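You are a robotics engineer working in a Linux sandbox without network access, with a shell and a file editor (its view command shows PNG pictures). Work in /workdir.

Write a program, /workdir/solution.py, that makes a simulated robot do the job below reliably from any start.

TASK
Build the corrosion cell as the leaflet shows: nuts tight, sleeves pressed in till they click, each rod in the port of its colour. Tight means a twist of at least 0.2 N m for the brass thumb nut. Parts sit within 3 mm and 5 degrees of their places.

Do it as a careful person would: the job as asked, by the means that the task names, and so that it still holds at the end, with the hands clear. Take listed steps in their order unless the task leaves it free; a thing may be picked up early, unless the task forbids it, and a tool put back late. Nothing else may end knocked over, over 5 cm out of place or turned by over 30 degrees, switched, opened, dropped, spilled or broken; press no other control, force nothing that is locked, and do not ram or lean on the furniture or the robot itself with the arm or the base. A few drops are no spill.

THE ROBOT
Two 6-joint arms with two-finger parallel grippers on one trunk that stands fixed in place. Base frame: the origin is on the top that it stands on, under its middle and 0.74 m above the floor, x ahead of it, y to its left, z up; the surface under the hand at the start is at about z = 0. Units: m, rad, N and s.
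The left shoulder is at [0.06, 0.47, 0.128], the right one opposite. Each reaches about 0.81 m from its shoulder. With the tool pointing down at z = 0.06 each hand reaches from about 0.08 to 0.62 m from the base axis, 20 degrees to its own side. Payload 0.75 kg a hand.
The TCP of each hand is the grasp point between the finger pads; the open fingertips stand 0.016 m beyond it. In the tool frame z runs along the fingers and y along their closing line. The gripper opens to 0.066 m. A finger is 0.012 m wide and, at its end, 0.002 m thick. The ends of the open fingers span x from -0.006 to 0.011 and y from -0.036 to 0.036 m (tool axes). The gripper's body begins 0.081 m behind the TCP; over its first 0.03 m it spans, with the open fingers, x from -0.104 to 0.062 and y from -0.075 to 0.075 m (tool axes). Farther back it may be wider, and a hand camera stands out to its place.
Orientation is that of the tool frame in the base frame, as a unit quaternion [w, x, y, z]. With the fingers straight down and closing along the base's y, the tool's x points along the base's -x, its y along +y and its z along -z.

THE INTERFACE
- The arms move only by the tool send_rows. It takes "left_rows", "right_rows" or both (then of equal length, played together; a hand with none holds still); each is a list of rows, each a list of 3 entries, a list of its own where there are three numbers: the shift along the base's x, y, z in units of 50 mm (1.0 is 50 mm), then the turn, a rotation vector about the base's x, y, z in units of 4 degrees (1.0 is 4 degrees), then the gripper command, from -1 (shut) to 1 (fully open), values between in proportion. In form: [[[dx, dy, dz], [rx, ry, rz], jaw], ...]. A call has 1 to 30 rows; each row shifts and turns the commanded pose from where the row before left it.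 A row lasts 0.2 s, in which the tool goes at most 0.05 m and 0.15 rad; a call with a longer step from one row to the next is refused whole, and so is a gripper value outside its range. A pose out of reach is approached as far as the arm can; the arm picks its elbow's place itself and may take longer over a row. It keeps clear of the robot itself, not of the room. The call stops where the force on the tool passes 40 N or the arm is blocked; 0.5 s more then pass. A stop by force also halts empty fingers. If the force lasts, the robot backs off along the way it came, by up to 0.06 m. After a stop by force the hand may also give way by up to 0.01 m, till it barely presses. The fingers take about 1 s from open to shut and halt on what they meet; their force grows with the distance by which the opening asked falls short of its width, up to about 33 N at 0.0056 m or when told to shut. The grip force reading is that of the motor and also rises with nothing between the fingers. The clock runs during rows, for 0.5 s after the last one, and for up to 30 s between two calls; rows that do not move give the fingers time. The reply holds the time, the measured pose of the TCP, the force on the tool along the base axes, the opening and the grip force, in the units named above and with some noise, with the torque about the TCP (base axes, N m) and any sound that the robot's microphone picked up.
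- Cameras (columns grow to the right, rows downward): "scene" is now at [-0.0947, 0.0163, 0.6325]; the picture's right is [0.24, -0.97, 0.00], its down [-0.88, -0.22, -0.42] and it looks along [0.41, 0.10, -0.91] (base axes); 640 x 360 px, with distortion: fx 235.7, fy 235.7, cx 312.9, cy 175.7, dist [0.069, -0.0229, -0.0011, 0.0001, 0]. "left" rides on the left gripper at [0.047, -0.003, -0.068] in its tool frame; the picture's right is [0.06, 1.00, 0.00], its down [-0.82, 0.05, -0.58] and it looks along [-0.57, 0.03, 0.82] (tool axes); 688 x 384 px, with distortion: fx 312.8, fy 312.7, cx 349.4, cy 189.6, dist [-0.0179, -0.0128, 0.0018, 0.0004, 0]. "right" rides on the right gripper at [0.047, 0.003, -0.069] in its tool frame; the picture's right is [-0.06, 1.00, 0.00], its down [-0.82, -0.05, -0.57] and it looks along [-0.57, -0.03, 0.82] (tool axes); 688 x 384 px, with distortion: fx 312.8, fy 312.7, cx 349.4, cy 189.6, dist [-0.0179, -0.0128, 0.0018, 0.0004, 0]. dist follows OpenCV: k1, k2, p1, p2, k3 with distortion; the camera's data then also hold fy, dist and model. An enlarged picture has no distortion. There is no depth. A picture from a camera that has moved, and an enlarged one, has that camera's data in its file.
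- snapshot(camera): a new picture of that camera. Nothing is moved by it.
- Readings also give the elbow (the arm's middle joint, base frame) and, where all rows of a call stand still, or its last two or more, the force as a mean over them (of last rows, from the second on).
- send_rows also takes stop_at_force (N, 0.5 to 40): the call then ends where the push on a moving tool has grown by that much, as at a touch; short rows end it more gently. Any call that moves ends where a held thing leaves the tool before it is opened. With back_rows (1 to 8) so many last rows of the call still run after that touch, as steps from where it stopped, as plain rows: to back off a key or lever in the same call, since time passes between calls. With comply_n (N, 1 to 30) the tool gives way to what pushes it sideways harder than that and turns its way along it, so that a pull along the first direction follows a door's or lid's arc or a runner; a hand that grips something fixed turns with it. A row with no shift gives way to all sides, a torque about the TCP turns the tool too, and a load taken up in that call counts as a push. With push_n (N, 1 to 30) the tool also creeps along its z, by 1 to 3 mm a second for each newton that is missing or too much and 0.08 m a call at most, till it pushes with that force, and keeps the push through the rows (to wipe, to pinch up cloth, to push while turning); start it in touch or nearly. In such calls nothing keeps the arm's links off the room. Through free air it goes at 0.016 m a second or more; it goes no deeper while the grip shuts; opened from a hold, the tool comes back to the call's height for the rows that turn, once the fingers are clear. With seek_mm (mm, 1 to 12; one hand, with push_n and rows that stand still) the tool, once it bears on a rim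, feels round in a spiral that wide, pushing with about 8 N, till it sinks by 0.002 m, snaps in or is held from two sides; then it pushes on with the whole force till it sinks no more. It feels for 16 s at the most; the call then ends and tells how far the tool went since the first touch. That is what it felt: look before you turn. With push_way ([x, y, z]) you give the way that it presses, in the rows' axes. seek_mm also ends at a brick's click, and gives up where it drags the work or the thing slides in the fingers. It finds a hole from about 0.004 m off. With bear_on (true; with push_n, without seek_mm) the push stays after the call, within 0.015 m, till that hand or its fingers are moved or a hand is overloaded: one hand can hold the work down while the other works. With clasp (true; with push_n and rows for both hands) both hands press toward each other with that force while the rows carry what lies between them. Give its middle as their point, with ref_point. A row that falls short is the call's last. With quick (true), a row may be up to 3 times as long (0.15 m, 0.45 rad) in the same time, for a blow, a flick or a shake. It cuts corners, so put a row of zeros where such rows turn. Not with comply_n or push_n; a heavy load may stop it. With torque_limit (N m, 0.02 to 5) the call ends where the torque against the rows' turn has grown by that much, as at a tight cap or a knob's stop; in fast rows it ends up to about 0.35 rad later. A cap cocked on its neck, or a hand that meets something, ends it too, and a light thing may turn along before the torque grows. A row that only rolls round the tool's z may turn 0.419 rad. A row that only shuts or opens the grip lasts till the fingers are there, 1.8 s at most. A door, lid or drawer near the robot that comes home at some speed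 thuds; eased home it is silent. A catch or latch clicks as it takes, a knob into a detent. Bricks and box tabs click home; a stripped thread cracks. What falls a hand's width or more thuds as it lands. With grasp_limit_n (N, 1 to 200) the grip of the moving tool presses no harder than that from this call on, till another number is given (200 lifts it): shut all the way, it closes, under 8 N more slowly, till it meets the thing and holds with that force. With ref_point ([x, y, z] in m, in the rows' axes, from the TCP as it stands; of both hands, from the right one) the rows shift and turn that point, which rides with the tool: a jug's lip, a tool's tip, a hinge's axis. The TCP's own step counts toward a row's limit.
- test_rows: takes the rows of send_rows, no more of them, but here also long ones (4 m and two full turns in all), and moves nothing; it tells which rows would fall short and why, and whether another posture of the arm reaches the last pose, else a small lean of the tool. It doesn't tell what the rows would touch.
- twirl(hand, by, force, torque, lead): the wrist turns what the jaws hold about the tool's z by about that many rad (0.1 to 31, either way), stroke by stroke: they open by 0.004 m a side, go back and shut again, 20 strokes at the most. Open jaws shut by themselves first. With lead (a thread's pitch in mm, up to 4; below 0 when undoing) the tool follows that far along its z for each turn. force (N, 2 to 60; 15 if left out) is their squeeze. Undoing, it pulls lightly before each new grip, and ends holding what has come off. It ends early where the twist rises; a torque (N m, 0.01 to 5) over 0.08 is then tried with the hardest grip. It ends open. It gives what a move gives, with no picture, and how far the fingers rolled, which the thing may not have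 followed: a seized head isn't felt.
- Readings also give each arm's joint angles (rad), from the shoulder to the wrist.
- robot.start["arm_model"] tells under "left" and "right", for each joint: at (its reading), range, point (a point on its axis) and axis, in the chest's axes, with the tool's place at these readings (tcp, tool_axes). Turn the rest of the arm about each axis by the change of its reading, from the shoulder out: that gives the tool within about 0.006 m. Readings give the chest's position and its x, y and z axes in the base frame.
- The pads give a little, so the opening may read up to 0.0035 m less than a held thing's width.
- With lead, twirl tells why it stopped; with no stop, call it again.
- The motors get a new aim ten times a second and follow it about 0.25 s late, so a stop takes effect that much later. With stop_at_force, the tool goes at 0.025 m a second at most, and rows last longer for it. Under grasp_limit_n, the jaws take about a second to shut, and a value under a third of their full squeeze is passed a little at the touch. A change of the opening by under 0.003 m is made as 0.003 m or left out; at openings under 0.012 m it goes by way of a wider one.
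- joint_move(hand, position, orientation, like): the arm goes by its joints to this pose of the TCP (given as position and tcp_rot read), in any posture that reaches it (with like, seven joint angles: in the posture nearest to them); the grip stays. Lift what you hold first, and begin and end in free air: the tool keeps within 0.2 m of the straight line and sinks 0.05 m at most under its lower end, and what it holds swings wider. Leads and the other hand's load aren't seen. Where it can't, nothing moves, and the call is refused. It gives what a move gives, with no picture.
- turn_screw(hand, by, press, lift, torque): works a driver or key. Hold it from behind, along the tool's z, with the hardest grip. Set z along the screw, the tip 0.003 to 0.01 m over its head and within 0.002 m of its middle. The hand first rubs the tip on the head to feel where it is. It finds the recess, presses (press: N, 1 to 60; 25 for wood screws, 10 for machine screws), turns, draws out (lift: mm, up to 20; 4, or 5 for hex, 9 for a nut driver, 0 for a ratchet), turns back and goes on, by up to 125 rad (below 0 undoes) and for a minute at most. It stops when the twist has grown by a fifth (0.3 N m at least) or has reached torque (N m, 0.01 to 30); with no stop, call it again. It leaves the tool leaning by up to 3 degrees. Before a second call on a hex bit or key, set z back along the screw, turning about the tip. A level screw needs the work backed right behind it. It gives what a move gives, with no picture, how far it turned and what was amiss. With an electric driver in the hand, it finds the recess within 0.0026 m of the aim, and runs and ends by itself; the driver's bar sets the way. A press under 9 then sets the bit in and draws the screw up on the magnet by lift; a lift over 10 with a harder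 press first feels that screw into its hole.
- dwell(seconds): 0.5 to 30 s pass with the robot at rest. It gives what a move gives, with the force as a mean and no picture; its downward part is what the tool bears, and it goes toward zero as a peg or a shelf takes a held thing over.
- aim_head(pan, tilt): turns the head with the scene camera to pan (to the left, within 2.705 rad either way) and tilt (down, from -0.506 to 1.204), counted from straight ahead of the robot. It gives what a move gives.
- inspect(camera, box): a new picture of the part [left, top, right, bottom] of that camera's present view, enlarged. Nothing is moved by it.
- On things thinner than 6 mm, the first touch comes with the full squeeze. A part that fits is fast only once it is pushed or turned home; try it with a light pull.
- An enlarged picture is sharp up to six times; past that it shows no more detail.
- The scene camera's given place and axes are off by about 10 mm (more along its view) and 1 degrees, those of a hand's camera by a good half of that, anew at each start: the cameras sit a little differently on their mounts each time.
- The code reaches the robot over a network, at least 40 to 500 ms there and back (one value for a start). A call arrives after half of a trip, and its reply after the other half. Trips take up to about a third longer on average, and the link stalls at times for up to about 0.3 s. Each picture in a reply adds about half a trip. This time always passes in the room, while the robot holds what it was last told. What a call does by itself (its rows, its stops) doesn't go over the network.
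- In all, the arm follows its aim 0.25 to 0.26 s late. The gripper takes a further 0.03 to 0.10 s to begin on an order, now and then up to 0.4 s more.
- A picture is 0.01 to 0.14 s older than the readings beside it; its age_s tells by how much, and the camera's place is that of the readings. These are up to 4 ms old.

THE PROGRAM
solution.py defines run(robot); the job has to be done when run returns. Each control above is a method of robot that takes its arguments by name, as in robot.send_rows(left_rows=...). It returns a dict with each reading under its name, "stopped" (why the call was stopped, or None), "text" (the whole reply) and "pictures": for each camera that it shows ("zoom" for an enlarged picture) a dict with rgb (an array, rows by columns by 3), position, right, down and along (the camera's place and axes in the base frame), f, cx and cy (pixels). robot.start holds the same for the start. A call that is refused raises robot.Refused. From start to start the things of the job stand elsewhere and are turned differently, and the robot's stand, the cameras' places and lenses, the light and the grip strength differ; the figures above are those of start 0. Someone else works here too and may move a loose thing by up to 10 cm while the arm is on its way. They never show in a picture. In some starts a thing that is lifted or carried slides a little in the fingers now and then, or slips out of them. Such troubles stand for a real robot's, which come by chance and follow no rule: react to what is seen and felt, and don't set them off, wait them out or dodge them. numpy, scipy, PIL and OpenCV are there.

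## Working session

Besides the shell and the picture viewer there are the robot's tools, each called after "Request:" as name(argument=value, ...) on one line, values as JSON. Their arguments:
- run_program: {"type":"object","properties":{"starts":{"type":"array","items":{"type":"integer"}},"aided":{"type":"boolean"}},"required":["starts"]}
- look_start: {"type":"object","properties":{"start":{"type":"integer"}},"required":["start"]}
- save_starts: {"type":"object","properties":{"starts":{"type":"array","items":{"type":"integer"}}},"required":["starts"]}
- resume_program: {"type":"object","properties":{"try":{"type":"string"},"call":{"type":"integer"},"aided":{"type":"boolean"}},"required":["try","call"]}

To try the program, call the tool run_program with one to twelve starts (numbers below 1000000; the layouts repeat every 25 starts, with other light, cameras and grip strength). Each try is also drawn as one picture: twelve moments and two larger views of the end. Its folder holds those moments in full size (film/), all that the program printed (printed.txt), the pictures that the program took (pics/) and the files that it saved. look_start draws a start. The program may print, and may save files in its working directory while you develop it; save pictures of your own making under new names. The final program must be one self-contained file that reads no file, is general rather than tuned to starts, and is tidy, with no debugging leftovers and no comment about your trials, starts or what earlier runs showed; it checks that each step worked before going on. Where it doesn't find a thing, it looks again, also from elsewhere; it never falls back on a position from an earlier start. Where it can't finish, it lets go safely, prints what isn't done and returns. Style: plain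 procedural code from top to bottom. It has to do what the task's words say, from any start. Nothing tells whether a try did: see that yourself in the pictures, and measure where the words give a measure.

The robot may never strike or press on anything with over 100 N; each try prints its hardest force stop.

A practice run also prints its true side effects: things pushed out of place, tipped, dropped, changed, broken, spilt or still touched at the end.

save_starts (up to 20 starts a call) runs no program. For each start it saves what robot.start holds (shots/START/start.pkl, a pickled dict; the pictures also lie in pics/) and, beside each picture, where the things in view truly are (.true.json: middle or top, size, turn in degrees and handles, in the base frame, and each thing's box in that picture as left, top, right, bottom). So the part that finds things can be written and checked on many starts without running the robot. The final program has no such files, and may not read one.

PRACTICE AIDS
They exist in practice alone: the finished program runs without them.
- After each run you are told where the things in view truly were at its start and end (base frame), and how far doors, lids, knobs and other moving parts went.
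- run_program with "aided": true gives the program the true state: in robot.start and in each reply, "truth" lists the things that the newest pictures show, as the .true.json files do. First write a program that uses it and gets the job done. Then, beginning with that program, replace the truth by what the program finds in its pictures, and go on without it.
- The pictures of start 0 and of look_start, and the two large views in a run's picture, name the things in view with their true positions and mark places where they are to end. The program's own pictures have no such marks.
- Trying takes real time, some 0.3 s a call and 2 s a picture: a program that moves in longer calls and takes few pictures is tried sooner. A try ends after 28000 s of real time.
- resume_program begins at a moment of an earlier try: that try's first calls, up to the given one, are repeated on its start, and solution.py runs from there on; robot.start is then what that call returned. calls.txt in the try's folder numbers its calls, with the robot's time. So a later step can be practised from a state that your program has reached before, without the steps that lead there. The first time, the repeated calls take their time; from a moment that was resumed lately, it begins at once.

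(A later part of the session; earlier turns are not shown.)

```bash
cd /workdir && wc -l src/* && cat build.sh && cat src/a_geometry* src/b_parts*
```

```text
  152 src/a_geometry.py
  193 src/b_parts.py
  218 src/c_vision.py
  284 src/d_motion.py
  141 src/e_look.py
  228 src/f_find.py
  297 src/g_handle.py
  151 src/h_survey.py
  259 src/i_steps.py
  103 src/z_main.py
 2026 total
#!/bin/bash
# build.sh dev [extra main]  -> development build;  build.sh final -> final program
cd /workdir
join() { for f in src/[a-z]_*.py; do sed -e :a -e '/^\n*$/{$d;N;ba' -e '}' "$f"; echo; echo; done | sed -e :a -e '/^\n*$/{$d;N;ba' -e '}'; }
if [ "$1" = final ]; then join | grep -vE '^\s*note\(' > solution.py; else shift; (join; echo; cat my/z_hooks.py "$@") > solution.py; fi
python3 -m py_compile solution.py && echo built $(wc -l < solution.py)
"""Builds the corrosion cell: jar, gasket, lid, thumb nuts, port sleeves and rods.

The scene camera finds the parts roughly. Each hand camera is calibrated against
its own fingers and a large part, and then measures every part and every seat by
fitting a model of its edges. Poses are 4 x 4 matrices in the base frame.
"""
import functools
import math
import re

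import cv2
import numpy as np
from scipy.optimize import linear_sum_assignment
from scipy.spatial.transform import Rotation

MM = 0.001
DEG = math.pi / 180
UP = np.array([0.0, 0.0, 1.0])


# ---------------------------------------------------------------- poses

def rot_y(a):
    c, s = math.cos(a), math.sin(a)
    return np.array([[c, 0, s], [0, 1, 0], [-s, 0, c]])


def rot_z(a):
    c, s = math.cos(a), math.sin(a)
    return np.array([[c, -s, 0], [s, c, 0], [0, 0, 1]])


def rot_exp(w):
    return cv2.Rodrigues(np.array(w, float))[0]


def rot_log(R):
    return Rotation.from_matrix(R).as_rotvec()


def pose(p=(0, 0, 0), R=None):
    T = np.eye(4)
    T[:3, 3] = p
    if R is not None:
        T[:3, :3] = R
    return T


def inverse(T):
    return pose(-T[:3, :3].T @ T[:3, 3], T[:3, :3].T)


def apply(T, points):
    return np.asarray(points) @ T[:3, :3].T + T[:3, 3]


def shifted(T, d):
    return pose(T[:3, 3] + d, T[:3, :3])


def raised(T, height):
    return shifted(T, height * UP)


def nudged(T, x):
    """T shifted by x[:3] and turned by x[3:] in its own axes."""
    return T @ pose(x[:3], rot_exp(x[3:6]))


def difference(A, B):
    """The nudge that takes pose A to pose B."""
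    D = inverse(A) @ B
    return np.r_[D[:3, 3], rot_log(D[:3, :3])]


def upright(x, y, z=0.0, yaw=0.0):
    return pose((x, y, z), rot_z(yaw))


def yaw_of(T):
    return math.atan2(T[1, 0] - T[0, 1], T[0, 0] + T[1, 1])


def tilt_of(T):
    return math.acos(min(1.0, max(-1.0, T[2, 2])))


def wrap(a):
    return (a + math.pi) % (2 * math.pi) - math.pi


def polar(radius, angle):
    return radius * math.cos(angle), radius * math.sin(angle)


def length(v):
    return float(np.linalg.norm(v))


def apart(A, B):
    """Level distance between two poses."""
    return length(A[:2, 3] - B[:2, 3])


# ---------------------------------------------------------------- the arms

SHOULDER = {"left": np.array([0.06, 0.47, 0.128]), "right": np.array([0.06, -0.47, 0.128])}
UPPER_ARM = np.array([0.05955, 0.0, 0.3])
FOREARM = 0.3
HAND = 0.1997
JOINT_LOW = np.array([-3.0, -1.78, 0.23, -2.0, 0.25, -3.0])
JOINT_HIGH = np.array([3.0, 1.19, 2.75, 2.0, 2.17, 3.0])
RAIL = [(x, y, -0.078) for x in (-0.029, 0.029) for y in (-0.075, 0.0, 0.075)]
KEEP_OUT = 0.116        # the robot does not bring the gripper's rail nearer than this to the arm's base
CAMERA_MOUNT = {
    side: pose((0.047, -0.0027 * s, -0.0688), rot_z(-3.44 * DEG * s) @ rot_y(-0.6125) @ rot_z(math.pi / 2))
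    for side, s in (("left", 1), ("right", -1))}


def forward(side, q):
    R = rot_z(q[0]) @ rot_y(q[1])
    p = SHOULDER[side] + R @ UPPER_ARM
    R = R @ rot_y(q[2])
    p = p + R[:, 2] * FOREARM
    R = R @ rot_z(q[3]) @ rot_y(q[4]) @ rot_z(q[5])
    return pose(p + R[:, 2] * HAND, R)


def backward(side, T):
    """Joint angles for a tool pose, elbow up; None beyond the arm's length."""
    w = T[:3, 3] - T[:3, 2] * HAND - SHOULDER[side]
    upper, crook = length(UPPER_ARM), math.atan2(UPPER_ARM[0], UPPER_ARM[2])
    c = (w @ w - upper ** 2 - FOREARM ** 2) / (2 * upper * FOREARM)
    if abs(c) > 1:
        return None
    bend = math.acos(c)
    waist = math.atan2(w[1], w[0])
    lean = math.atan2(math.hypot(w[0], w[1]), w[2]) - math.atan2(FOREARM * math.sin(bend), upper + FOREARM * c)
    M = (rot_z(waist) @ rot_y(lean + bend)).T @ T[:3, :3]
    return np.array([waist, lean - crook, bend + crook, math.atan2(M[1, 2], M[0, 2]),
                     math.acos(min(1.0, max(-1.0, M[2, 2]))), math.atan2(M[2, 1], -M[2, 0])])


def tool_axes(heading, pitch=0.0):
    """Fingers down, the camera looking toward heading; with pitch the fingertips lead that way."""
    return rot_z(heading) @ rot_y(math.pi - pitch)


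def bearing(side, p):
    return math.atan2(p[1] - SHOULDER[side][1], p[0] - SHOULDER[side][0])


# ---------------------------------------------------------------- the parts
# Sizes in mm, from the middle of each part's foot.

STUDS = [polar(65, a * DEG) for a in (0, 125, -125)]
PORTS = [("green", (0, 0, 28.2))] + [
    (colour, polar(33, a * DEG) + (10.0,))
    for colour, a in (("red", 72), ("red", 288), ("yellow", 216), ("blue", 144), ("purple", 0))]
JAR_SEAT, GASKET_SEAT, LID_SEAT, NUT_SEAT, ROD_SEAT = 9, 83, 94, 104, 31
SPIGOT = 9
KEYED = ("stand", "lid")
RACK_DEPTH = 36 * MM
RACK_SLOTS = (np.arange(6) - 2.5) * 46 * MM


def part_model(rims, flanks, solids, tubes=None, faint=6.0):
    """Edges to be seen, and tubes (x, y, z0, z1, outer radius, inner radius) to keep clear of."""
    tubes = [s + (-99,) for s in solids] if tubes is None else tubes
    rims, flanks, solids, tubes = ([tuple(v * MM for v in e) for e in es] for es in (rims, flanks, solids, tubes))
    return {"rims": rims, "flanks": flanks, "solids": solids, "tubes": np.array(tubes), "faint": faint,
            "middle": float(np.mean([r[2] for r in rims])), "top": max(t[3] for t in tubes),
            "radius": max(math.hypot(t[0], t[1]) + t[4] for t in tubes)}


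def rod_kind(colour):
    return "long rod" if colour == "green" else "rod"


def rod_model(shaft):
    """A shaft of this length under a chamfered cap with a pin."""
    return part_model([(0, 0, shaft + 26, 7.15), (0, 0, shaft + 25.2, 7.95), (0, 0, shaft + 1, 7.95), (0, 0, 3.6, 3.97)],
                      [(0, 0, shaft + 2, shaft + 24, 7.95), (0, 0, 5, shaft - 1, 3.97)],
                      [(0, 0, 3, shaft + 1, 3.9), (0, 0, shaft + 1, shaft + 25.2, 7.9), (0, 0, shaft + 25, shaft + 26, 7.05),
                       (0, 0, shaft + 26, shaft + 36, 3)])


MODELS = {
    "stand": part_model([(0, 0, 15.4, 77.4), (0, 0, 15.4, 52)] + [(x, y, 120, 3) for x, y in STUDS],
                        [(x, y, 22, 116, 3.95) for x, y in STUDS],
                        [(0, 0, 0, 15.4, 77.4)] + [(x, y, 0, 119, 3.95) for x, y in STUDS], faint=5.0),
    "jar": part_model([(0, 0, 81.5, 50), (0, 0, 81.5, 47.1), (0, 0, 0.3, 50), (0, 0, 3, 47.1)],
                      [(0, 0, 5, 78, 50)], [], [(0, 0, 0, 82, 50, 47), (0, 0, 0, 3, 50, -99)], faint=2.5),
    "gasket": part_model([(0, 0, 10.9, 55.8), (0, 0, 10.9, 43.8)], [], [], [(0, 0, 0, 11, 56, 44)]),
    "lid": part_model([(0, 0, 10, 78.1), (0, 0, 28.2, 13.7)] + [(x, y, 10, 13.83) for _, (x, y, _) in PORTS[1:]]
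                      + [(x, y, 9.5, 4.5) for x, y in STUDS], [],
                      [(0, 0, 0, 9.5, 78), (0, 0, 0, 28.2, 13.9)]),
    "nut": part_model([(0, 0, 15.5, 13), (0, 0, 15.5, 5.1), (0, 0, 14.7, 4.3), (0, 0, 4.2, 13.5)], [],
                      [(0, 0, 4.5, 15, 13.0), (0, 0, 0, 4.5, 8)], [(0, 0, 0, 16, 13.8, -99)]),
    "sleeve": part_model([(0, 0, 22.4, 10.45), (0, 0, 22.1, 4.3), (0, 0, 9.3, 10.45), (0, 0, 0.5, 6.7)],
                         [(0, 0, 10, 21.5, 10.5), (0, 0, 3, 8, 7)], [(0, 0, 9, 22.4, 10.35), (0, 0, 1.5, 9, 6.9)]),
    "rod": rod_model(87),
    "long rod": rod_model(105),
}

# How each part is handled: the height of the pinch on the part, how far the fingertips reach past it,
# its distance from the part's axis, the width there, the opening before, and how far the part is lifted;
# then the heights over its seat at which it arrives, at which it enters and at which it comes to rest.
HANDLING = {
    kind: dict(zip(("height", "depth", "aside", "width", "opening", "lift", "rise", "entry", "rest"), np.array(mm) * MM))
    for kind, mm in {
        "jar": (70, 10, 48.5, 3, 24, 40, 128, 6.4, 0), "gasket": (6.5, 4, 50, 12, 26, 40, 54, 8, 0),
        "lid": (20.5, 6, 0, 28, 44, 40, 50, 26, 0), "nut": (11, 6, 0, 27, 42, 40, 52, 16, 7.5),
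        "sleeve": (17, 5, 0, 21, 35, 40, 52, 9, 1), "rod": (106, 7, 0, 16, 28, 55, 101, 87, 1),
        "long rod": (123, 8, 0, 16, 28, 55, 119, 105, 1)}.items()}


def new_things():
    """Everything on the bench. A thing's pose is None till it is found, its seat till it is part of the cell."""
    kinds = ["leaflet", "rack", "stand", "jar", "gasket", "lid"] + ["nut"] * len(STUDS) + ["sleeve"] * len(PORTS)
    things = [{"kind": kind, "name": kind} for kind in kinds]
    things += [{"kind": rod_kind(colour), "name": colour + " rod", "colour": colour} for colour, _ in PORTS]
    return [dict(thing, pose=None, doubt=0.035, seat=np.eye(4) if thing["kind"] == "stand" else None,
                 fast=False, tried=[]) for thing in things]


def loose(things, kind):
    """The things of a kind that are not yet part of the cell."""
    return [thing for thing in things if kind in thing["kind"] and thing["seat"] is None]


def the(things, kind):
    return next(thing for thing in things if thing["kind"] == kind)


def cell_mark(things):
    """The part by which the cell is best seen."""
    return the(things, "stand" if loose(things, "lid") else "lid")


def set_pose(things, part, T):
    """Gives a part a new pose, or None; the parts of the cell move as one."""
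    part["pose"] = T
    if part["seat"] is not None:
        for thing in things:
            if thing["seat"] is not None:
                thing["pose"] = None if T is None else T @ inverse(part["seat"]) @ thing["seat"]


# ---------------------------------------------------------------- keeping clear

FULL_OPENING = 66 * MM
SPARE = 6 * MM      # by so much the balls that cover the gripper's body exceed it
TIP = np.array([2.5, 0.0, 16.0]) * MM
FINGER_EDGES = np.array([[(7.5, 1.73, 16), (14.91, 17.79, -20)], [(7.5, -0.08, 16), (-2.5, -0.08, 16)],
                         [(-2.5, -0.08, 16), (-18.71, 4.6, -30)]]) * MM
ROBOT_FEET = [(0, 0, 0, 0.03, 0.055, -1), (0, 0, 0, 0.13, 0.045, -1)] + [
    (x, y, 0, top, radius, -1) for x, y, _ in SHOULDER.values() for top, radius in ((0.02, 0.112), (0.16, 0.062))]
MAST = (pose((-0.08, 0, 0.36), rot_y(-0.31)), (0.035, 0.035, 0.3))


def finger_section(h):
    """Least and most x and y of a shut finger, h mm behind its tip."""
    return -2.5 - 0.352 * h, 7.5 + 0.21 * h + 0.4 * max(0, h - 48), 0.1 * h, min(1.7 + 0.446 * h, 14 + 0.13 * h)


def lattice(x0, x1, y0, y1, z0, z1, step):
    axes = [np.linspace(a, b, int(math.ceil((b - a) / step)) + 1) for a, b in ((x0, x1), (y0, y1), (z0, z1))]
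    return np.stack(np.meshgrid(*axes), -1).reshape(-1, 3)


def padded(points, margin):
    return np.c_[points, np.full(len(points), margin)] * MM


FINGER_POINTS = np.vstack([padded(lattice(*finger_section(h), 16 - h, 16 - h, 5 + 0.1 * h), 0.06 * h)
                           for h in (0, 5, 11, 18, 26, 35, 45, 55, 66, 78)])
BODY_POINTS = np.vstack([
    padded(lattice(-18, 18, -68, 68, -84, -71, 13), 11), padded(lattice(-20, 10, -12, 12, -190, -100, 30), 24),
    padded(lattice(34, 54, 0, 0, -79, -79, 10), 18), padded(lattice(-92, -48, -12, 12, -122, -106, 24), 21)])


def hand_points(opening):
    """Balls (x, y, z, radius) that cover the gripper, in the tool's frame."""
    finger = FINGER_POINTS + (0, opening / 2, 0, 0)
    return np.vstack([finger, finger * (1, -1, 1, 1), BODY_POINTS])


def load_points(kind, grip):
    """Balls that cover a part held at this pose in the tool's frame."""
    points = []
    for x, y, z0, z1, radius, _ in MODELS[kind]["tubes"]:
        a = np.linspace(0, 2 * math.pi, 24 if radius > 0.02 else 6, endpoint=False)
        for z in np.linspace(z0, z1, 2 + int((z1 - z0) / 0.015)):
            points.append(np.c_[x + radius * np.cos(a), y + radius * np.sin(a), np.full(len(a), z)])
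    points = apply(grip, np.vstack(points))
    return np.c_[points, np.full(len(points), 0.005)]


def obstacles(things, without=()):
    """Upright tubes and boxes (pose, half sizes) for the robot's own stand and the things on the bench."""
    tubes, boxes = list(ROBOT_FEET), [MAST]
    for thing in things:
        T, pad = thing["pose"], thing["doubt"]
        if any(thing is other for other in without) or T is None:
            continue
        if thing["kind"] == "leaflet":
            boxes.append((T @ pose((0.088, 0, 0.125), rot_y(0.548)), np.add((0.012, 0.22, 0.158), pad)))
            boxes.append((T @ pose((0.14, 0, 0.04)), np.add((0.08, 0.21, 0.05), pad)))
        elif thing["kind"] == "rack":
            boxes.append((T @ pose((0, 0, 0.02)), (0.021 + pad, 0.139 + pad, 0.023)))
        else:
            for x, y, z0, z1, outer, inner in MODELS[thing["kind"]]["tubes"]:
                low, high = apply(T, [(x, y, z0), (x, y, z1)])
                if tilt_of(T) < 0.3:
                    tubes.append((*(low[:2] + high[:2]) / 2, low[2], high[2] + pad / 3, outer + pad, inner - pad))
                else:
                    boxes.append((pose((low + high) / 2, T[:3, :3]), (outer, outer, (z1 - z0) / 2)))
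    return np.array(tubes), boxes


def distances(points, around):
    """Distance from each point to the nearest obstacle, the bench's top included."""
    tubes, boxes = around
    r = np.hypot(points[:, :1] - tubes[:, 0], points[:, 1:2] - tubes[:, 1])
    a = np.maximum(r - tubes[:, 4], tubes[:, 5] - r)
    b = np.maximum(points[:, 2:3] - tubes[:, 3], tubes[:, 2] - points[:, 2:3])
    nearest = np.where((a > 0) & (b > 0), np.hypot(a, b), np.maximum(a, b)).min(1)
    for T, half in boxes:
        e = abs((points - T[:3, 3]) @ T[:3, :3]) - half
        nearest = np.minimum(nearest, np.linalg.norm(np.maximum(e, 0), axis=1) + np.minimum(e.max(1), 0))
    return nearest


def clearance(side, q, T, balls, around):
    """The least gap between the obstacles and the forearm at q or the balls of the hand at T."""
    R = rot_z(q[0]) @ rot_y(q[1])
    elbow = SHOULDER[side] + R @ UPPER_ARM
    forearm = elbow + np.outer((0, 0.1, 0.15, 0.2, 0.25, 0.3), (R @ rot_y(q[2]))[:, 2])
    points = np.vstack([apply(T, balls[:, :3]), forearm])
    radii = np.r_[balls[:, 3], np.full(len(forearm), 0.042)]
    over_bench = (points[:, 2] - radii + np.where(radii < 0.003, 0.006, 0)).min()
    return min(over_bench, (distances(points, around) - radii).min())
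```

```bash
cd /workdir && cat src/g_handle*
```

```text
# ---------------------------------------------------------------- measuring a part

def shows_colour(view, rod, T):
    """Whether the cap of a rod at T has the colour that it should have."""
    z = HANDLING[rod["kind"]]["height"]
    pixels = project(view, apply(T, lattice(-0.003, 0.003, -0.003, 0.003, z - 0.014, z + 0.002, 0.003)))
    hue, saturation, _ = cv2.cvtColor(sample(view["rgb"], pixels[None]), cv2.COLOR_RGB2HSV)[0].T
    right = (abs((hue - COLOURS[rod["colour"]][0] + 180) % 360 - 180) < 24) & (saturation > 0.18)
    return right.sum() >= 0.3 * in_sight(view, pixels).sum()


def measure(arm, part, radius):
    """Finds a standing part within a radius of where it is thought to be. Returns its pose, or None."""
    kind = part["kind"]
    view = look(arm, extent(kind, part["pose"], radius))
    if arm["load"] is not None:
        arm["load"]["pose"] = hand_at(arm) @ arm["grip"]
    lean = 0.02 if "rod" in kind else 0.01 if kind == "lid" else UPRIGHT
    others = screens(arm["things"], part) + ([([(0, 0, 0, RACK_DEPTH, 0.02)], part["pose"])] if "rod" in kind else [])
    doubt = [0.003, 0.003, 0.0015, lean, lean, 0.05 if kind in KEYED else 0]
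    T, share, _ = search_model(view, MODELS[kind], part["pose"], radius, doubt, others)[0]
    note('measure',part['name'],dbg(view,kind,(kind,T),others=others,T=T,guess=part['pose']),fmt(T),'%.2f'%share,'was',fmt(part['pose']),tru(kind,T))
    if share < (0.3 if kind in SURE else 0.45) or "rod" in kind and not shows_colour(view, part, T):
        return None
    return T if "rod" in kind else upright(*T[:3, 3], yaw_of(T))


def locate(arm, part, radius):
    """Measures a part anew; one that is not there counts as lost."""
    set_pose(arm["things"], part, measure(arm, part, radius))
    if part["pose"] is None:
        raise Trouble("the %s is not where it was" % part["name"])


def see_load(arm):
    """Measures how the held part sits in the fingers."""
    kind = arm["load"]["kind"]
    view = look(arm, extent(kind, hand_at(arm) @ arm["grip"], 0.008))
    hand, model = hand_at(arm), MODELS[kind]
    pinch = hand @ pose((0, 0, 0.008))
    part = inverse(pinch) @ hand @ arm["grip"]

    def edges_of(T, view):
        points, tangents, _ = outline(model, T @ part, view)
        return apply(part, points), tangents @ part[:3, :3].T

    spin = 0.03 if model["radius"] > 0.02 else 0
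    fits = [fit_edges([view], edges_of, pinch @ pose((0, 0, slide), rot_y(swing)),
                      [0.002, 0.001, 0.002, 0.4 * lean, lean, spin], 0.003, model["faint"])
            for slide, swing, lean in [(0, 0, 0.006), (0.003, 0, 0.006), (0, 0, 0.05), (0.003, 0, 0.05),
                                       (0, 0.04, 0.05), (0, -0.04, 0.05)]]
    T, share, _ = max(fits, key=lambda fit: fit[1])
    note('load',kind,dbg(view,'load_'+kind,(kind,T@part),T=T@part,hand=hand,grip=arm['grip'],width=arm['width']),'%.2f'%share,difference(pinch,T)*[1e3,1e3,1e3,57.3,57.3,57.3],fmt(T@part),tru(kind,T@part))
    if share > (0.3 if kind in SURE else 0.4):
        arm["grip"] = inverse(hand) @ T @ part


# ---------------------------------------------------------------- choosing grips

HOVER = 0.045       # how far from a part the hand stops to look at it
LOOSE = 0.007       # how far the fingers open to let go
HEADINGS = np.arange(36) * 10 * DEG


def grasp_pose(kind, T, heading, pitch, way=1):
    """The hand's pose on a part at T; for a ring, way tells which side of it is pinched."""
    grip, R = HANDLING[kind], tool_axes(heading, pitch)
    pinch = apply(T, (0, 0, grip["height"])) + way * grip["aside"] * R[:, 1]
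    return pose(pinch - R @ (0 if kind == "nut" else 2 * MM, 0, TIP[2] - grip["depth"]), R)


def backed_off(T, distance):
    return shifted(T, -distance * T[:3, 2])


def pose_cost(arm, poses, opening, around, least=1.5 * MM):
    """How awkward or tight it is to move the hand between these poses; infinite if it cannot be done."""
    postures = [joints_for(arm, T) for T in poses]
    if any(q is None for q in postures) or np.ptp(postures, axis=0).max() > 1.2:
        return math.inf
    balls = hand_points(opening)
    gap = min(clearance(arm["side"], q, T, balls, around) for q, T in zip(postures, poses))
    return math.inf if gap < least else max(map(strain, postures)) + 0.01 / min(gap - least + 0.0025, 0.03)


def pick_cost(arm, kind, T, around):
    grip = HANDLING[kind]
    return pose_cost(arm, [T, backed_off(T, HOVER), raised(T, grip["lift"])], grip["opening"], around)


def place_cost(arm, kind, T, around):
    grip = HANDLING[kind]
    return pose_cost(arm, [T, raised(T, grip["rise"])], grip["width"] + LOOSE, around, -0.5 * MM)


def plan_grasp(arms, part, seat):
    """The best arm, and heading, pitch and way, to take a part such that it can then be put on its seat."""
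    kind, turn = part["kind"], yaw_of(seat) - yaw_of(part["pose"])
    around, liked = obstacles(arms[0]["things"], [part]), 15 * DEG if "rod" in kind else 0.0
    best = (math.inf, None, None)
    for pitch in sorted(np.arange(-4, 10) * 5 * DEG, key=lambda pitch: abs(pitch - liked - 0.01)):
        extra = 3 * abs(pitch - liked) + 12 * max(0, pitch - 20 * DEG)
        for arm in arms if extra + 0.6 < best[0] else ():
            for way in (1, -1) if HANDLING[kind]["aside"] else (1,):
                places = np.array([place_cost(arm, kind, grasp_pose(kind, seat, h + turn, pitch, way), around)
                                   for h in HEADINGS])
                for heading, place in zip(HEADINGS, places if kind in KEYED else [places.min()] * len(places)):
                    if extra + place < best[0]:
                        T = grasp_pose(kind, part["pose"], heading, pitch, way)
                        tried = sum(side == arm["side"] and abs(wrap(h - heading)) < 0.5 for side, h in part["tried"])
                        cost = extra + place + pick_cost(arm, kind, T, around) + 0.7 * tried
                        best = (cost, arm, (heading, pitch, way)) if cost < best[0] else best
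    return best


def turned_to_suit(arm, seat):
    """The seat, turned about its axis as suits the arm best unless the held part is keyed."""
    part, around = arm["load"], obstacles(arm["things"], [arm["load"]])
    turns = [upright(0, 0, 0, turn) for turn in np.arange(1 if part["kind"] in KEYED else 72) * 5 * DEG]
    costs = [place_cost(arm, part["kind"], seat @ turn @ inverse(arm["grip"]), around) for turn in turns]
    if min(costs) == math.inf:
        raise Trouble("the %s cannot be put in its place as it is held" % part["name"])
    return turns[int(np.argmin(costs))]


# ---------------------------------------------------------------- taking hold

def close_in(arm, T):
    """Brings the hand from its hover onto a pose."""
    glide(arm, backed_off(T, 0.025))
    glide(arm, T, 0.008)
    settle(arm, T, 1.2 * MM, 1.2 * MM)
    note('closed in',fmt(inverse(T)@hand_at(arm)))
    if length((hand_at(arm) - T)[:3, 3]) > 0.004:
        raise Trouble("the %s hand does not get to its place" % arm["side"])


def grips(arm, kind):
    return -0.0045 < arm["width"] - HANDLING[kind]["width"] < 0.003 and arm["width"] > 0.0018


def pick(arm, part, how):
    kind, grip = part["kind"], HANDLING[part["kind"]]
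    arm["opening"] = grip["opening"]
    part["tried"].append((arm["side"], how[0]))
    travel(arm, backed_off(grasp_pose(kind, part["pose"], *how), HOVER))
    locate(arm, part, 0.012)
    close_in(arm, grasp_pose(kind, part["pose"], *how))
    locate(arm, part, 0.003)
    shut(arm)
    note('closed',arm['width'],arm['reply'][arm['side']+'_grip_force'])
    if not grips(arm, kind):
        raise Trouble("the %s was missed" % part["name"])
    arm["load"], arm["grip"], part["home"] = part, inverse(hand_at(arm)) @ part["pose"], part["pose"]
    lift(arm, grip["lift"])
    learn_sag(arm, 1.0)
    if not grips(arm, kind):
        raise Trouble("the %s slipped out" % part["name"])
    see_load(arm)


# ---------------------------------------------------------------- putting down

def foot_at(arm, q=None):
    """The place of the held part's foot, or of the empty hand."""
    return (hand_at(arm, q) @ (np.eye(4) if arm["load"] is None else arm["grip"]))[:3, 3]


def dipped(arm, q, depth):
    """The posture q lowered at the shoulder alone, which moves things at its own height straight down."""
    return q + SHOULDER_JOINT * depth / length((foot_at(arm, q) - SHOULDER[arm["side"]])[:2])


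def dip(arm, depth, step=0.003):
    """Lowers the hand at the shoulder alone."""
    start, n = arm["aim"].copy(), math.ceil(depth / step)
    start[1] = arm["q"][1]
    path = [dipped(arm, start, depth * t) for t in np.arange(n + 1) / n]
    play_freely(arm, [q + SHOULDER_JOINT * friction(start) for q in path + path[-1:]] + path[-1:])


def rub_in(arm, depth):
    """Presses lightly at the shoulder while waist and wrist circle, so that a part on the rim of its seat drops in."""
    start = arm["aim"].copy()
    start[1] = arm["q"][1]
    end, band = dipped(arm, start, depth), friction(start)
    levers = length((foot_at(arm) - SHOULDER[arm["side"]])[:2]), length(arm["grip"][:3, 3] + (0, 0, HAND))
    path = [end + (math.cos(a) * (band[0] + r / levers[0]), band[1], 0, 0, math.sin(a) * (band[4] + r / levers[1]), 0)
            for a, r in zip(np.arange(20) * math.pi / 3, np.interp(np.arange(20), (0, 7, 13, 19), (1, 2.5, 2.5, 0)) * MM)]
    play_freely(arm, path + [end + SHOULDER_JOINT * band, end])


def come_down(arm, goal):
    """Shakes the joints to the middle of their friction just above a posture, and lowers the shoulder onto it."""
    band, above = friction(goal) + 0.0015, dipped(arm, goal, -0.004)
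    play_freely(arm, [above + band * (a, -abs(a) - 0.5, a, a, a, a) for a in DITHER[2:]]
                + [goal + SHOULDER_JOINT * band] * 2 + [goal])


def line_up(arm, mouth):
    """Brings the held part to rest a little above the mouth of its seat, such that the shoulder can lower it in."""
    for attempt in range(8):
        come_down(arm, dipped(arm, need_joints(arm, mouth @ inverse(arm["grip"])), -0.005 if attempt else -0.008))
        if attempt == 0:
            see_load(arm)
        else:
            look(arm)
        height = foot_at(arm)[2] - mouth[2, 3]
        miss = (foot_at(arm, dipped(arm, arm["q"], height)) - mouth[:3, 3])[:2]
        note('line_up',miss*1e3,'%.1f'%(height*1e3),(arm['q']-arm['aim'])*1e3)
        if length(miss) < (0.45 + 0.08 * attempt) * MM and height > 0.5 * MM:
            return
        learn_sag(arm, 0.8 if attempt == 0 else 0.4)


def sink(arm, T):
    """Lowers the hand straight toward T, against whatever it meets."""
    play_freely(arm, against_friction(arm["aim"], straight_path(arm, hand_at(arm, arm["aim"]), T, 0.005)))
    note('sink',(hand_at(arm)[:3,3]-T[:3,3])*1e3,arm['force'],arm['width'])


def enter(arm, mouth, depth):
    """Brings the held part this deep into the mouth of its seat."""
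    above = lambda: foot_at(arm)[2] - mouth[2, 3]
    for _ in range(3):
        glide(arm, raised(mouth, 0.012) @ inverse(arm["grip"]))
        line_up(arm, mouth)
        dip(arm, above() + depth + 0.001)
        note('dipped to %.1f of %.1f'%(above()*1e3,-depth*1e3),(foot_at(arm)-mouth[:3,3])*1e3,arm['force'])
        for press in (0.006, 0.009):
            if above() > -0.6 * depth:
                rub_in(arm, press)
                note('rubbed to %.1f'%(above()*1e3),(foot_at(arm)-mouth[:3,3])*1e3,arm['force'])
        if above() < -0.55 * depth:
            return
    raise Trouble("the %s does not enter its seat" % arm["load"]["name"])


def lower(arm, seat, entry, rest):
    """Lowers the held part into a seat that it enters at one height and comes to rest in at another.

    A nut or a sleeve fits its seat closely and so shows how far the arm is off, which is allowed for from then on.
    """
    height = lambda: foot_at(arm)[2] - seat[2, 3]
    seat = shifted(seat, arm["drift"])
    enter(arm, raised(seat, entry), min(entry - rest, 0.01))
    if arm["load"]["kind"] in ("nut", "sleeve") and seat[2, 3] > 0.05:
        arm["drift"] = np.clip(arm["drift"] + 0.5 * (foot_at(arm) - seat[:3, 3]) * (1, 1, 0), -1.3 * MM, 1.3 * MM)
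    for beyond in (0.002, 0.006, 0.011):
        if height() > rest + 1.2 * MM:
            sink(arm, raised(seat, rest - beyond) @ inverse(arm["grip"]))
    if height() > rest + 3.5 * MM:
        see_load(arm)
    note('lowered to %.1f'%(height()*1e3),(foot_at(arm)-seat[:3,3])*1e3,'drift',arm['drift']*1e3)
    if height() > rest + 3.5 * MM:
        raise Trouble("the %s sticks above its seat" % arm["load"]["name"])


def let_go(arm):
    """Eases the push without pulling at the part, opens the fingers and rises."""
    part = arm["load"]
    part["pose"] = hand_at(arm) @ arm["grip"]
    play_freely(arm, [dipped(arm, arm["q"], 0.002)] * 2)
    set_opening(arm, HANDLING[part["kind"]]["width"] + LOOSE)
    arm["load"] = None
    lift(arm, 0.05)


def set_down(arm, place):
    """Stands the held part on the bench, or a rod in its slot of the rack."""
    part = arm["load"]
    place = upright(*place[:3, 3], yaw_of(place))
    travel(arm, raised(place, HANDLING[part["kind"]]["lift"]) @ inverse(arm["grip"]))
    lower(arm, place, RACK_DEPTH if "rod" in part["kind"] else 0.005, 0.0)
    let_go(arm)
    part["pose"] = place


def set_down_here(arm):
    """Lowers the held part onto whatever is under it, and lets go."""
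    T = hand_at(arm, arm["aim"])
    play(arm, straight_path(arm, T, raised(T, -foot_at(arm)[2] - 0.003), 0.005), stop_at_force=6)
    let_go(arm)


def back_off(arm):
    """Frees a hand after trouble: it puts back what it still holds, and rises."""
    part = arm["load"]
    if part is not None and not grips(arm, part["kind"]):
        part["pose"] = arm["load"] = None
    if arm["load"] is not None:
        lift(arm, HANDLING[part["kind"]]["rise"] if foot_at(arm)[2] < 0.13 else 0.02)
        see_load(arm)
        set_down(arm, part["home"])
    elif not arm["parked"]:
        set_opening(arm, min(FULL_OPENING, max(arm["opening"], arm["width"] + LOOSE)))
        lift(arm, 0.05)
```

```bash
cd /workdir && cat src/i_steps* src/z_main*
```

```text
# ---------------------------------------------------------------- putting a part in its place

def look_at_cell(arm, heading=0.0):
    """Views the cell from above and measures where it stands."""
    mark = cell_mark(arm["things"])
    travel(arm, viewpoint(arm, apply(the(arm["things"], "stand")["pose"], (0, 0, 0.08)), 0.24, heading))
    locate(arm, mark, 0.012)


def check_seated(arm, part, seat):
    """Looks whether a part that was let go sits on its seat, and if so makes it part of the cell."""
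    things, kind = arm["things"], part["kind"]
    stand, pinch = the(things, "stand"), (0, 0, HANDLING[kind]["height"])
    for heading in (None, 0.0, 1.6)[1 if MODELS[kind]["radius"] > 0.02 else 0:]:
        part["pose"] = stand["pose"] @ seat
        if heading is not None:
            travel(arm, viewpoint(arm, apply(part["pose"], pinch), 0.2, heading))
        if kind != "lid":
            locate(arm, cell_mark(things), 0.008)
        part["pose"] = stand["pose"] @ seat
        T = measure(arm, part, 0.008)
        if T is not None:
            error = apply(T, pinch) - apply(part["pose"], pinch)
            note('seated',part['name'],error*1e3)
            if length(error[:2]) < 3 * MM and abs(error[2]) < 3 * MM:
                x, y, _ = apply(inverse(part["pose"]), T[:3, 3])
                part["seat"] = seat @ pose((x, y, 0)) if kind == "jar" else seat
                return
    part["pose"] = T
    raise Trouble("the %s does not sit in its place" % part["name"])


def install(arm, part, how, seat):
    """Takes a loose part and puts it on its seat, which is given in the stand's frame."""
    things, kind = arm["things"], part["kind"]
    stand, handling = the(things, "stand"), HANDLING[kind]
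    if kind == "lid":
        look_at_cell(arm)
    pick(arm, part, how)
    seat = seat @ turned_to_suit(arm, stand["pose"] @ seat)
    travel(arm, raised(stand["pose"] @ seat, handling["rise"]) @ inverse(arm["grip"]))
    see_load(arm)
    if kind != "lid":
        locate(arm, cell_mark(things), 0.012)
    before = clicks(arm)
    lower(arm, stand["pose"] @ seat, handling["entry"], handling["rest"])
    if kind == "sleeve" and how[1] < 7 * DEG:
        press(arm, stand["pose"] @ seat @ inverse(arm["grip"]), before)
    let_go(arm)
    part["fast"] = clicks(arm) > before if kind == "sleeve" else kind != "nut"
    if clicks(arm) < before:
        in_port(things, "sleeve", seat)["fast"] = False
    check_seated(arm, part, raised(seat, 0.0 if part["fast"] else handling["rest"]))


def in_turn(job, parts, seats):
    """The parts, led by the one for the first of the seats, chosen such that one hand reaches each part and its seat."""
    cell = the(job["things"], "stand")["pose"]
    costs = [[min(max(0, reach_of(arm, part["pose"]) - 0.5) ** 2 + 3 * max(0, reach_of(arm, cell @ seat) - 0.5) ** 2
                  for arm in job["arms"]) for part in parts] for seat in seats]
    return [parts[i] for i in linear_sum_assignment(costs)[1]]


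def bring_nearer(job, part, seat):
    """Moves a part to a free place on the bench from which it can be brought to its seat. Returns whether it could."""
    arms, room = job["arms"], MODELS[part["kind"]]["radius"] + 0.025
    places = lattice(0.12, 0.42, -0.36, 0.36, 0, 0, 0.03)
    free = distances(places + 0.01 * UP, obstacles(job["things"], [part]))
    places = [upright(*p, yaw_of(part["pose"])) for p, gap in zip(places, free) if gap > room]
    places.sort(key=lambda T: max(reach_of(arm, T) for arm in arms))
    while places and "rod" not in part["kind"]:
        place = places[0]
        cost, arm, how = plan_grasp(arms, part, place)
        if cost < math.inf and plan_grasp(arms, dict(part, pose=place, tried=[]), seat)[0] < math.inf:
            note('PLAN','NEARER',arm['side'],np.array(how[:2])/DEG,cost,fmt(place))
            pick(arm, part, how)
            set_down(arm, place @ turned_to_suit(arm, place))
            part["tried"] = []
            return True
        places = [T for T in places if apart(T, place) > 0.1]
    return False


def install_next(job, name, seats):
    """Puts one of the loose parts of this name on the first of the seats that are left for them."""
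    things = job["things"]
    find(job, things)
    parts = in_turn(job, [thing for thing in things if thing["name"] == name and thing["seat"] is None], seats)
    seat = the(things, "stand")["pose"] @ seats[0]
    for _ in range(3):
        for part in parts:
            cost, arm, how = plan_grasp(job["arms"], part, seat)
            note('PLAN',part['name'],arm and arm['side'],how and np.array(how[:2])/DEG,cost)
            if cost < math.inf:
                return install(arm, part, how, seats[0])
        if not any(bring_nearer(job, part, seat) for part in parts):
            the(things, "leaflet")["doubt"] = -SPARE
    raise Trouble("no hand can bring the %s to its place" % name)


# ---------------------------------------------------------------- working on a part in the cell

def upright_hand(job, part, opening, pose_of, turns):
    """The arm, and heading and pitch, with which a hand works on a part of the cell as nearly upright as can be."""
    around, options = obstacles(job["things"], [part]), []
    for arm in job["arms"]:
        for pitch in np.arange(9) * 1.5 * DEG:
            for heading in bearing(arm["side"], part["pose"][:3, 3]) + np.array(turns):
                T = pose_of(part, heading, pitch)
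                cost = pose_cost(arm, [T, backed_off(T, HOVER)], opening, around)
                options.append((cost + 12 * pitch, len(options), arm, heading, pitch))
    cost, _, arm, heading, pitch = min(options)
    note('UPRIGHT',part['name'],arm['side'],heading/DEG,pitch/DEG,cost)
    if cost == math.inf:
        raise Trouble("no hand reaches the %s in its place" % part["name"])
    return arm, heading, pitch


def hover_over(job, part, opening, pose_of, turns):
    """Brings a hand over a part of the cell, measures the cell, and returns the arm, its heading and its pitch."""
    find(job, job["things"])
    arm, heading, pitch = upright_hand(job, part, opening, pose_of, turns)
    arm["opening"] = opening
    travel(arm, backed_off(pose_of(part, heading, pitch), HOVER))
    locate(arm, cell_mark(job["things"]), 0.012)
    return arm, heading, pitch


# ---------------------------------------------------------------- the sleeves

# The height, on each part, of the face that the fingertips press on, and their opening for it.
PRESSING = {"sleeve": (0.0225, 0.0125), "rod": (0.113, 0.008), "long rod": (0.131, 0.008)}


def in_port(things, kind, seat):
    """The sleeve or rod that sits on the axis of a seat, or None."""
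    return next((t for t in things if kind in t["kind"] and t["seat"] is not None and apart(t["seat"], seat) < 0.01), None)


def press(arm, T, before):
    """Pushes the hand ever harder toward a point below T, till one more click is heard or the fingers slide on."""
    for depth in np.arange(0.006, 0.052, 0.005):
        if clicks(arm) > before or arm["force"][2] > 31 or hand_at(arm)[2, 3] < T[2, 3] - 0.003:
            return
        sink(arm, raised(T, -depth))


def fingertips_on(part, heading, pitch):
    R = tool_axes(heading, pitch)
    return pose(apply(part["pose"], (0, 0, PRESSING[part["kind"]][0])) - R @ TIP, R)


def press_home(job, sleeve):
    """Presses with the fingertips on a sleeve that stands in its port, or on the cap of the rod in it."""
    part = in_port(job["things"], "rod", sleeve["seat"]) or sleeve
    arm, heading, pitch = hover_over(job, part, PRESSING[part["kind"]][1], fingertips_on, HEADINGS)
    T, before = fingertips_on(part, heading, pitch), clicks(arm)
    close_in(arm, raised(T, 0.005 if part is sleeve else 0.013))
    dip(arm, hand_at(arm)[2, 3] - T[2, 3] + 0.002)
    press(arm, T, before)
    glide(arm, hand_at(arm))
    lift(arm, 0.05)
    if clicks(arm) > before:
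        sleeve["fast"] = True


# ---------------------------------------------------------------- the nuts

LEAD = 1.25 * MM / (2 * math.pi)    # the thread's way for each rad
SNUG, TIGHT, FIRM = 0.1, 0.22, 0.3      # twists in N m; the task asks for 0.2
NUT_OPENING = 0.037


def on_nut(nut, heading, pitch):
    return grasp_pose("nut", nut["pose"], heading, pitch)


def nut_height(nut):
    return nut["seat"][2, 3] - NUT_SEAT * MM


def set_nut_height(things, nut, height):
    nut["seat"] = raised(nut["seat"], float(np.clip(height, 0, HANDLING["nut"]["rest"])) - nut_height(nut))
    nut["pose"] = the(things, "stand")["pose"] @ nut["seat"]


def surround_nut(job, nut):
    """Puts open fingers round a nut on its stud. Returns the arm and the angles between which its hand can roll."""
    arm, heading, pitch = hover_over(job, nut, NUT_OPENING + 0.003, on_nut, [0.0])
    close_in(arm, on_nut(nut, heading, pitch))
    around, balls, span = obstacles(job["things"], [nut]), hand_points(NUT_OPENING), []
    for sign in (-1, 1):
        postures = [np.r_[arm["aim"][:5], sign * a] for a in np.arange(0.5, 2.65, 0.15)]
        free = [clearance(arm["side"], q, hand_at(arm, q), balls[len(FINGER_POINTS) * 2:], around) > 0.012 for q in postures]
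        span.append(postures[max(0, (free + [False]).index(False) - 1)][5])
    note('span',span)
    return arm, span


def regrip(arm, nut, angle, force):
    """Lets go of the nut, rolls back to an angle, follows the nut down and grips it again."""
    set_opening(arm, NUT_OPENING)
    stopped = roll(arm, angle)
    above = hand_at(arm)[2, 3] - on_nut(nut, 0.0, 0.0)[2, 3]
    if above > 1.2 * MM and not stopped:
        dip(arm, above - 0.3 * MM)
    shut(arm, force)
    note('regrip',(hand_at(arm)[:3,3]-on_nut(nut,0,0)[:3,3])*1e3,arm['width'],arm['reply'][arm['side']+'_grip_force'])
    if stopped or not grips(arm, "nut"):
        raise Trouble("the fingers lost a nut")


def turn_nut(arm, nut, angle, step, **limit):
    """Rolls the gripped nut on by an angle. Returns whether the twist reached the limit on the way."""
    start, height = arm["q"][5], nut_height(nut)
    set_nut_height(arm["things"], nut, height - angle * LEAD)
    stopped = roll(arm, arm["aim"][5] + angle, step, **limit)
    note('turned %.2f of %.2f'%(arm['q'][5]-start,angle),limit,'lag %.1f torque %.2f'%((arm['aim'][5]-arm['q'][5])*1e3,arm['reply'][arm['side']+'_ft_torque'][2]),arm['force'],(hand_at(arm)[:3,3]-on_nut(nut,0,0)[:3,3])*1e3)
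    set_nut_height(arm["things"], nut, height - (arm["q"][5] - start) * LEAD)
    if not grips(arm, "nut") or stopped and "torque" not in stopped:
        raise Trouble("the fingers lost a nut")
    return bool(stopped)


def leave_nut(arm):
    set_opening(arm, NUT_OPENING)
    lift(arm, 0.05)


def run_down(job, nut):
    """Spins a nut down, with a light grip, till it is a little above the lid, which one nut alone would tilt."""
    arm, (low, high) = surround_nut(job, nut)
    while nut_height(nut) > 1.4 * MM:
        angle = min(high - low, (nut_height(nut) - 1.2 * MM) / LEAD)
        regrip(arm, nut, max(low, min(-angle / 2, high - angle)), 14)
        turn_nut(arm, nut, angle, 0.4)
    leave_nut(arm)


def snug_down(job, nut):
    """Turns a nut till it bears on the lid."""
    arm, (low, high) = surround_nut(job, nut)
    for _ in range(math.ceil(30 / (high - low))):
        regrip(arm, nut, low, 200)
        if turn_nut(arm, nut, high - low, 0.3, torque_limit=SNUG):
            return leave_nut(arm)
    raise Trouble("a nut does not come down on the lid")


def tighten(job, nut):
    """Turns a nut in short strokes, since slipping fingers drag the cell, till it is tight, and then a little more."""
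    arm, _ = surround_nut(job, nut)
    for _ in range(12):
        regrip(arm, nut, -0.5, 200)
        if turn_nut(arm, nut, 0.8, 0.1, torque_limit=TIGHT):
            nut["fast"] = True
            turn_nut(arm, nut, 0.45, 0.08, torque_limit=FIRM)
            return leave_nut(arm)
    raise Trouble("a nut does not get tight")
# ---------------------------------------------------------------- the job

def persist(job, step, *arguments, tries=5):
    """Carries out a step; after trouble it frees the hands and begins the step again."""
    for attempt in range(tries):
        try:
            for arm in job["arms"] if attempt else ():
                back_off(arm)
            note('STEP',step.__name__,[a for a in arguments if isinstance(a,str)],checkpoint(job))
            return step(job, *arguments)
        except (Trouble, job["robot"].Refused) as trouble:
            note('TROUBLE',trouble,trouble_picture(job))
            print("Trouble:", trouble)
    raise Trouble("a step failed %d times" % tries)


def install_all(job, name, places):
    """Puts the parts of a name on their seats, given in mm in the stand's frame."""
    seats = [pose(np.array(place) * MM) for place in places]
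    for done in range(len(seats) - sum(t["name"] == name and t["seat"] is None for t in job["things"]), len(seats)):
        persist(job, install_next, name, seats[done:], tries=7)


def press_sleeves(job):
    """Presses on the sleeves, on those in doubt first, till there has been a click for every one."""
    sleeves, arm = [thing for thing in job["things"] if thing["kind"] == "sleeve"], job["arms"][0]
    for also_fast in (False, False, True):
        for sleeve in sleeves:
            if clicks(arm) < len(sleeves) and (also_fast or not sleeve["fast"]):
                persist(job, press_home, sleeve, tries=3)
    for sleeve in sleeves:
        sleeve["fast"] = sleeve["fast"] or clicks(arm) >= len(sleeves)


def build_cell(job):
    """The leaflet's steps, in their order."""
    things = job["things"]
    of_kind = lambda kind: [thing for thing in things if thing["kind"] == kind]
    install_all(job, "jar", [(0, 0, JAR_SEAT)])
    install_all(job, "gasket", [(*the(things, "jar")["seat"][:2, 3] / MM, GASKET_SEAT)])
    install_all(job, "lid", [(0, 0, LID_SEAT)])

    install_all(job, "nut", [(x, y, NUT_SEAT) for x, y in STUDS])
    if len(loose(things, "sleeve")) == len(PORTS):
        for step in (run_down, snug_down, tighten):
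            for nut in of_kind("nut"):
                persist(job, step, nut, tries=3)

    install_all(job, "sleeve", [(x, y, LID_SEAT + z - SPIGOT) for _, (x, y, z) in PORTS[::-1]])
    press_sleeves(job)

    for colour in dict(PORTS):
        install_all(job, colour + " rod", [(x, y, ROD_SEAT) for c, (x, y, _) in PORTS if c == colour])
    press_sleeves(job)


def new_job(robot):
    things, sounds = new_things(), []
    right, left = (new_arm(robot, side, things, sounds) for side in ("right", "left"))
    right["other"], left["other"] = left, right
    return {"robot": robot, "things": things, "arms": [right, left], "eye": np.eye(4)}


def clear_the_view(job):
    """Lifts the hands well over the bench, of which nothing is known yet, and turns the head toward it."""
    for arm in job["arms"]:
        if hand_at(arm)[2, 3] < 0.3:
            play_freely(arm, [arm["aim"] - SHOULDER_JOINT * a for a in (0.1, 0.2, 0.3)])
        park(arm)
    job["robot"].aim_head(pan=0.0, tilt=1.0)


def clear_the_hands(job):
    for arm in job["arms"]:
        if arm["load"] is not None:
            back_off(arm)
        park(arm)


def free_the_hands(job):
    for arm in job["arms"]:
        if arm["load"] is not None:
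            set_down_here(arm)
        park(arm)


def run(robot):
    job = new_job(robot)
    try:
        persist(job, clear_the_view)
        persist(job, calibrate_all)
        build_cell(job)
    except Trouble as trouble:
        print("Stopped:", trouble)
    for step, tries in ((clear_the_hands, 3), (free_the_hands, 1)):
        try:
            persist(job, step, tries=tries)
        except Trouble:
            print("The hands are not clear.")
    parts = [thing for thing in job["things"] if thing["kind"] in HANDLING]
    undone = [part["name"] + (" not in place" if part["seat"] is None else " not fast")
              for part in parts if part["seat"] is None or not part["fast"]]
    print("Not done: " + ", ".join(undone) if undone else "The cell is built.")
```

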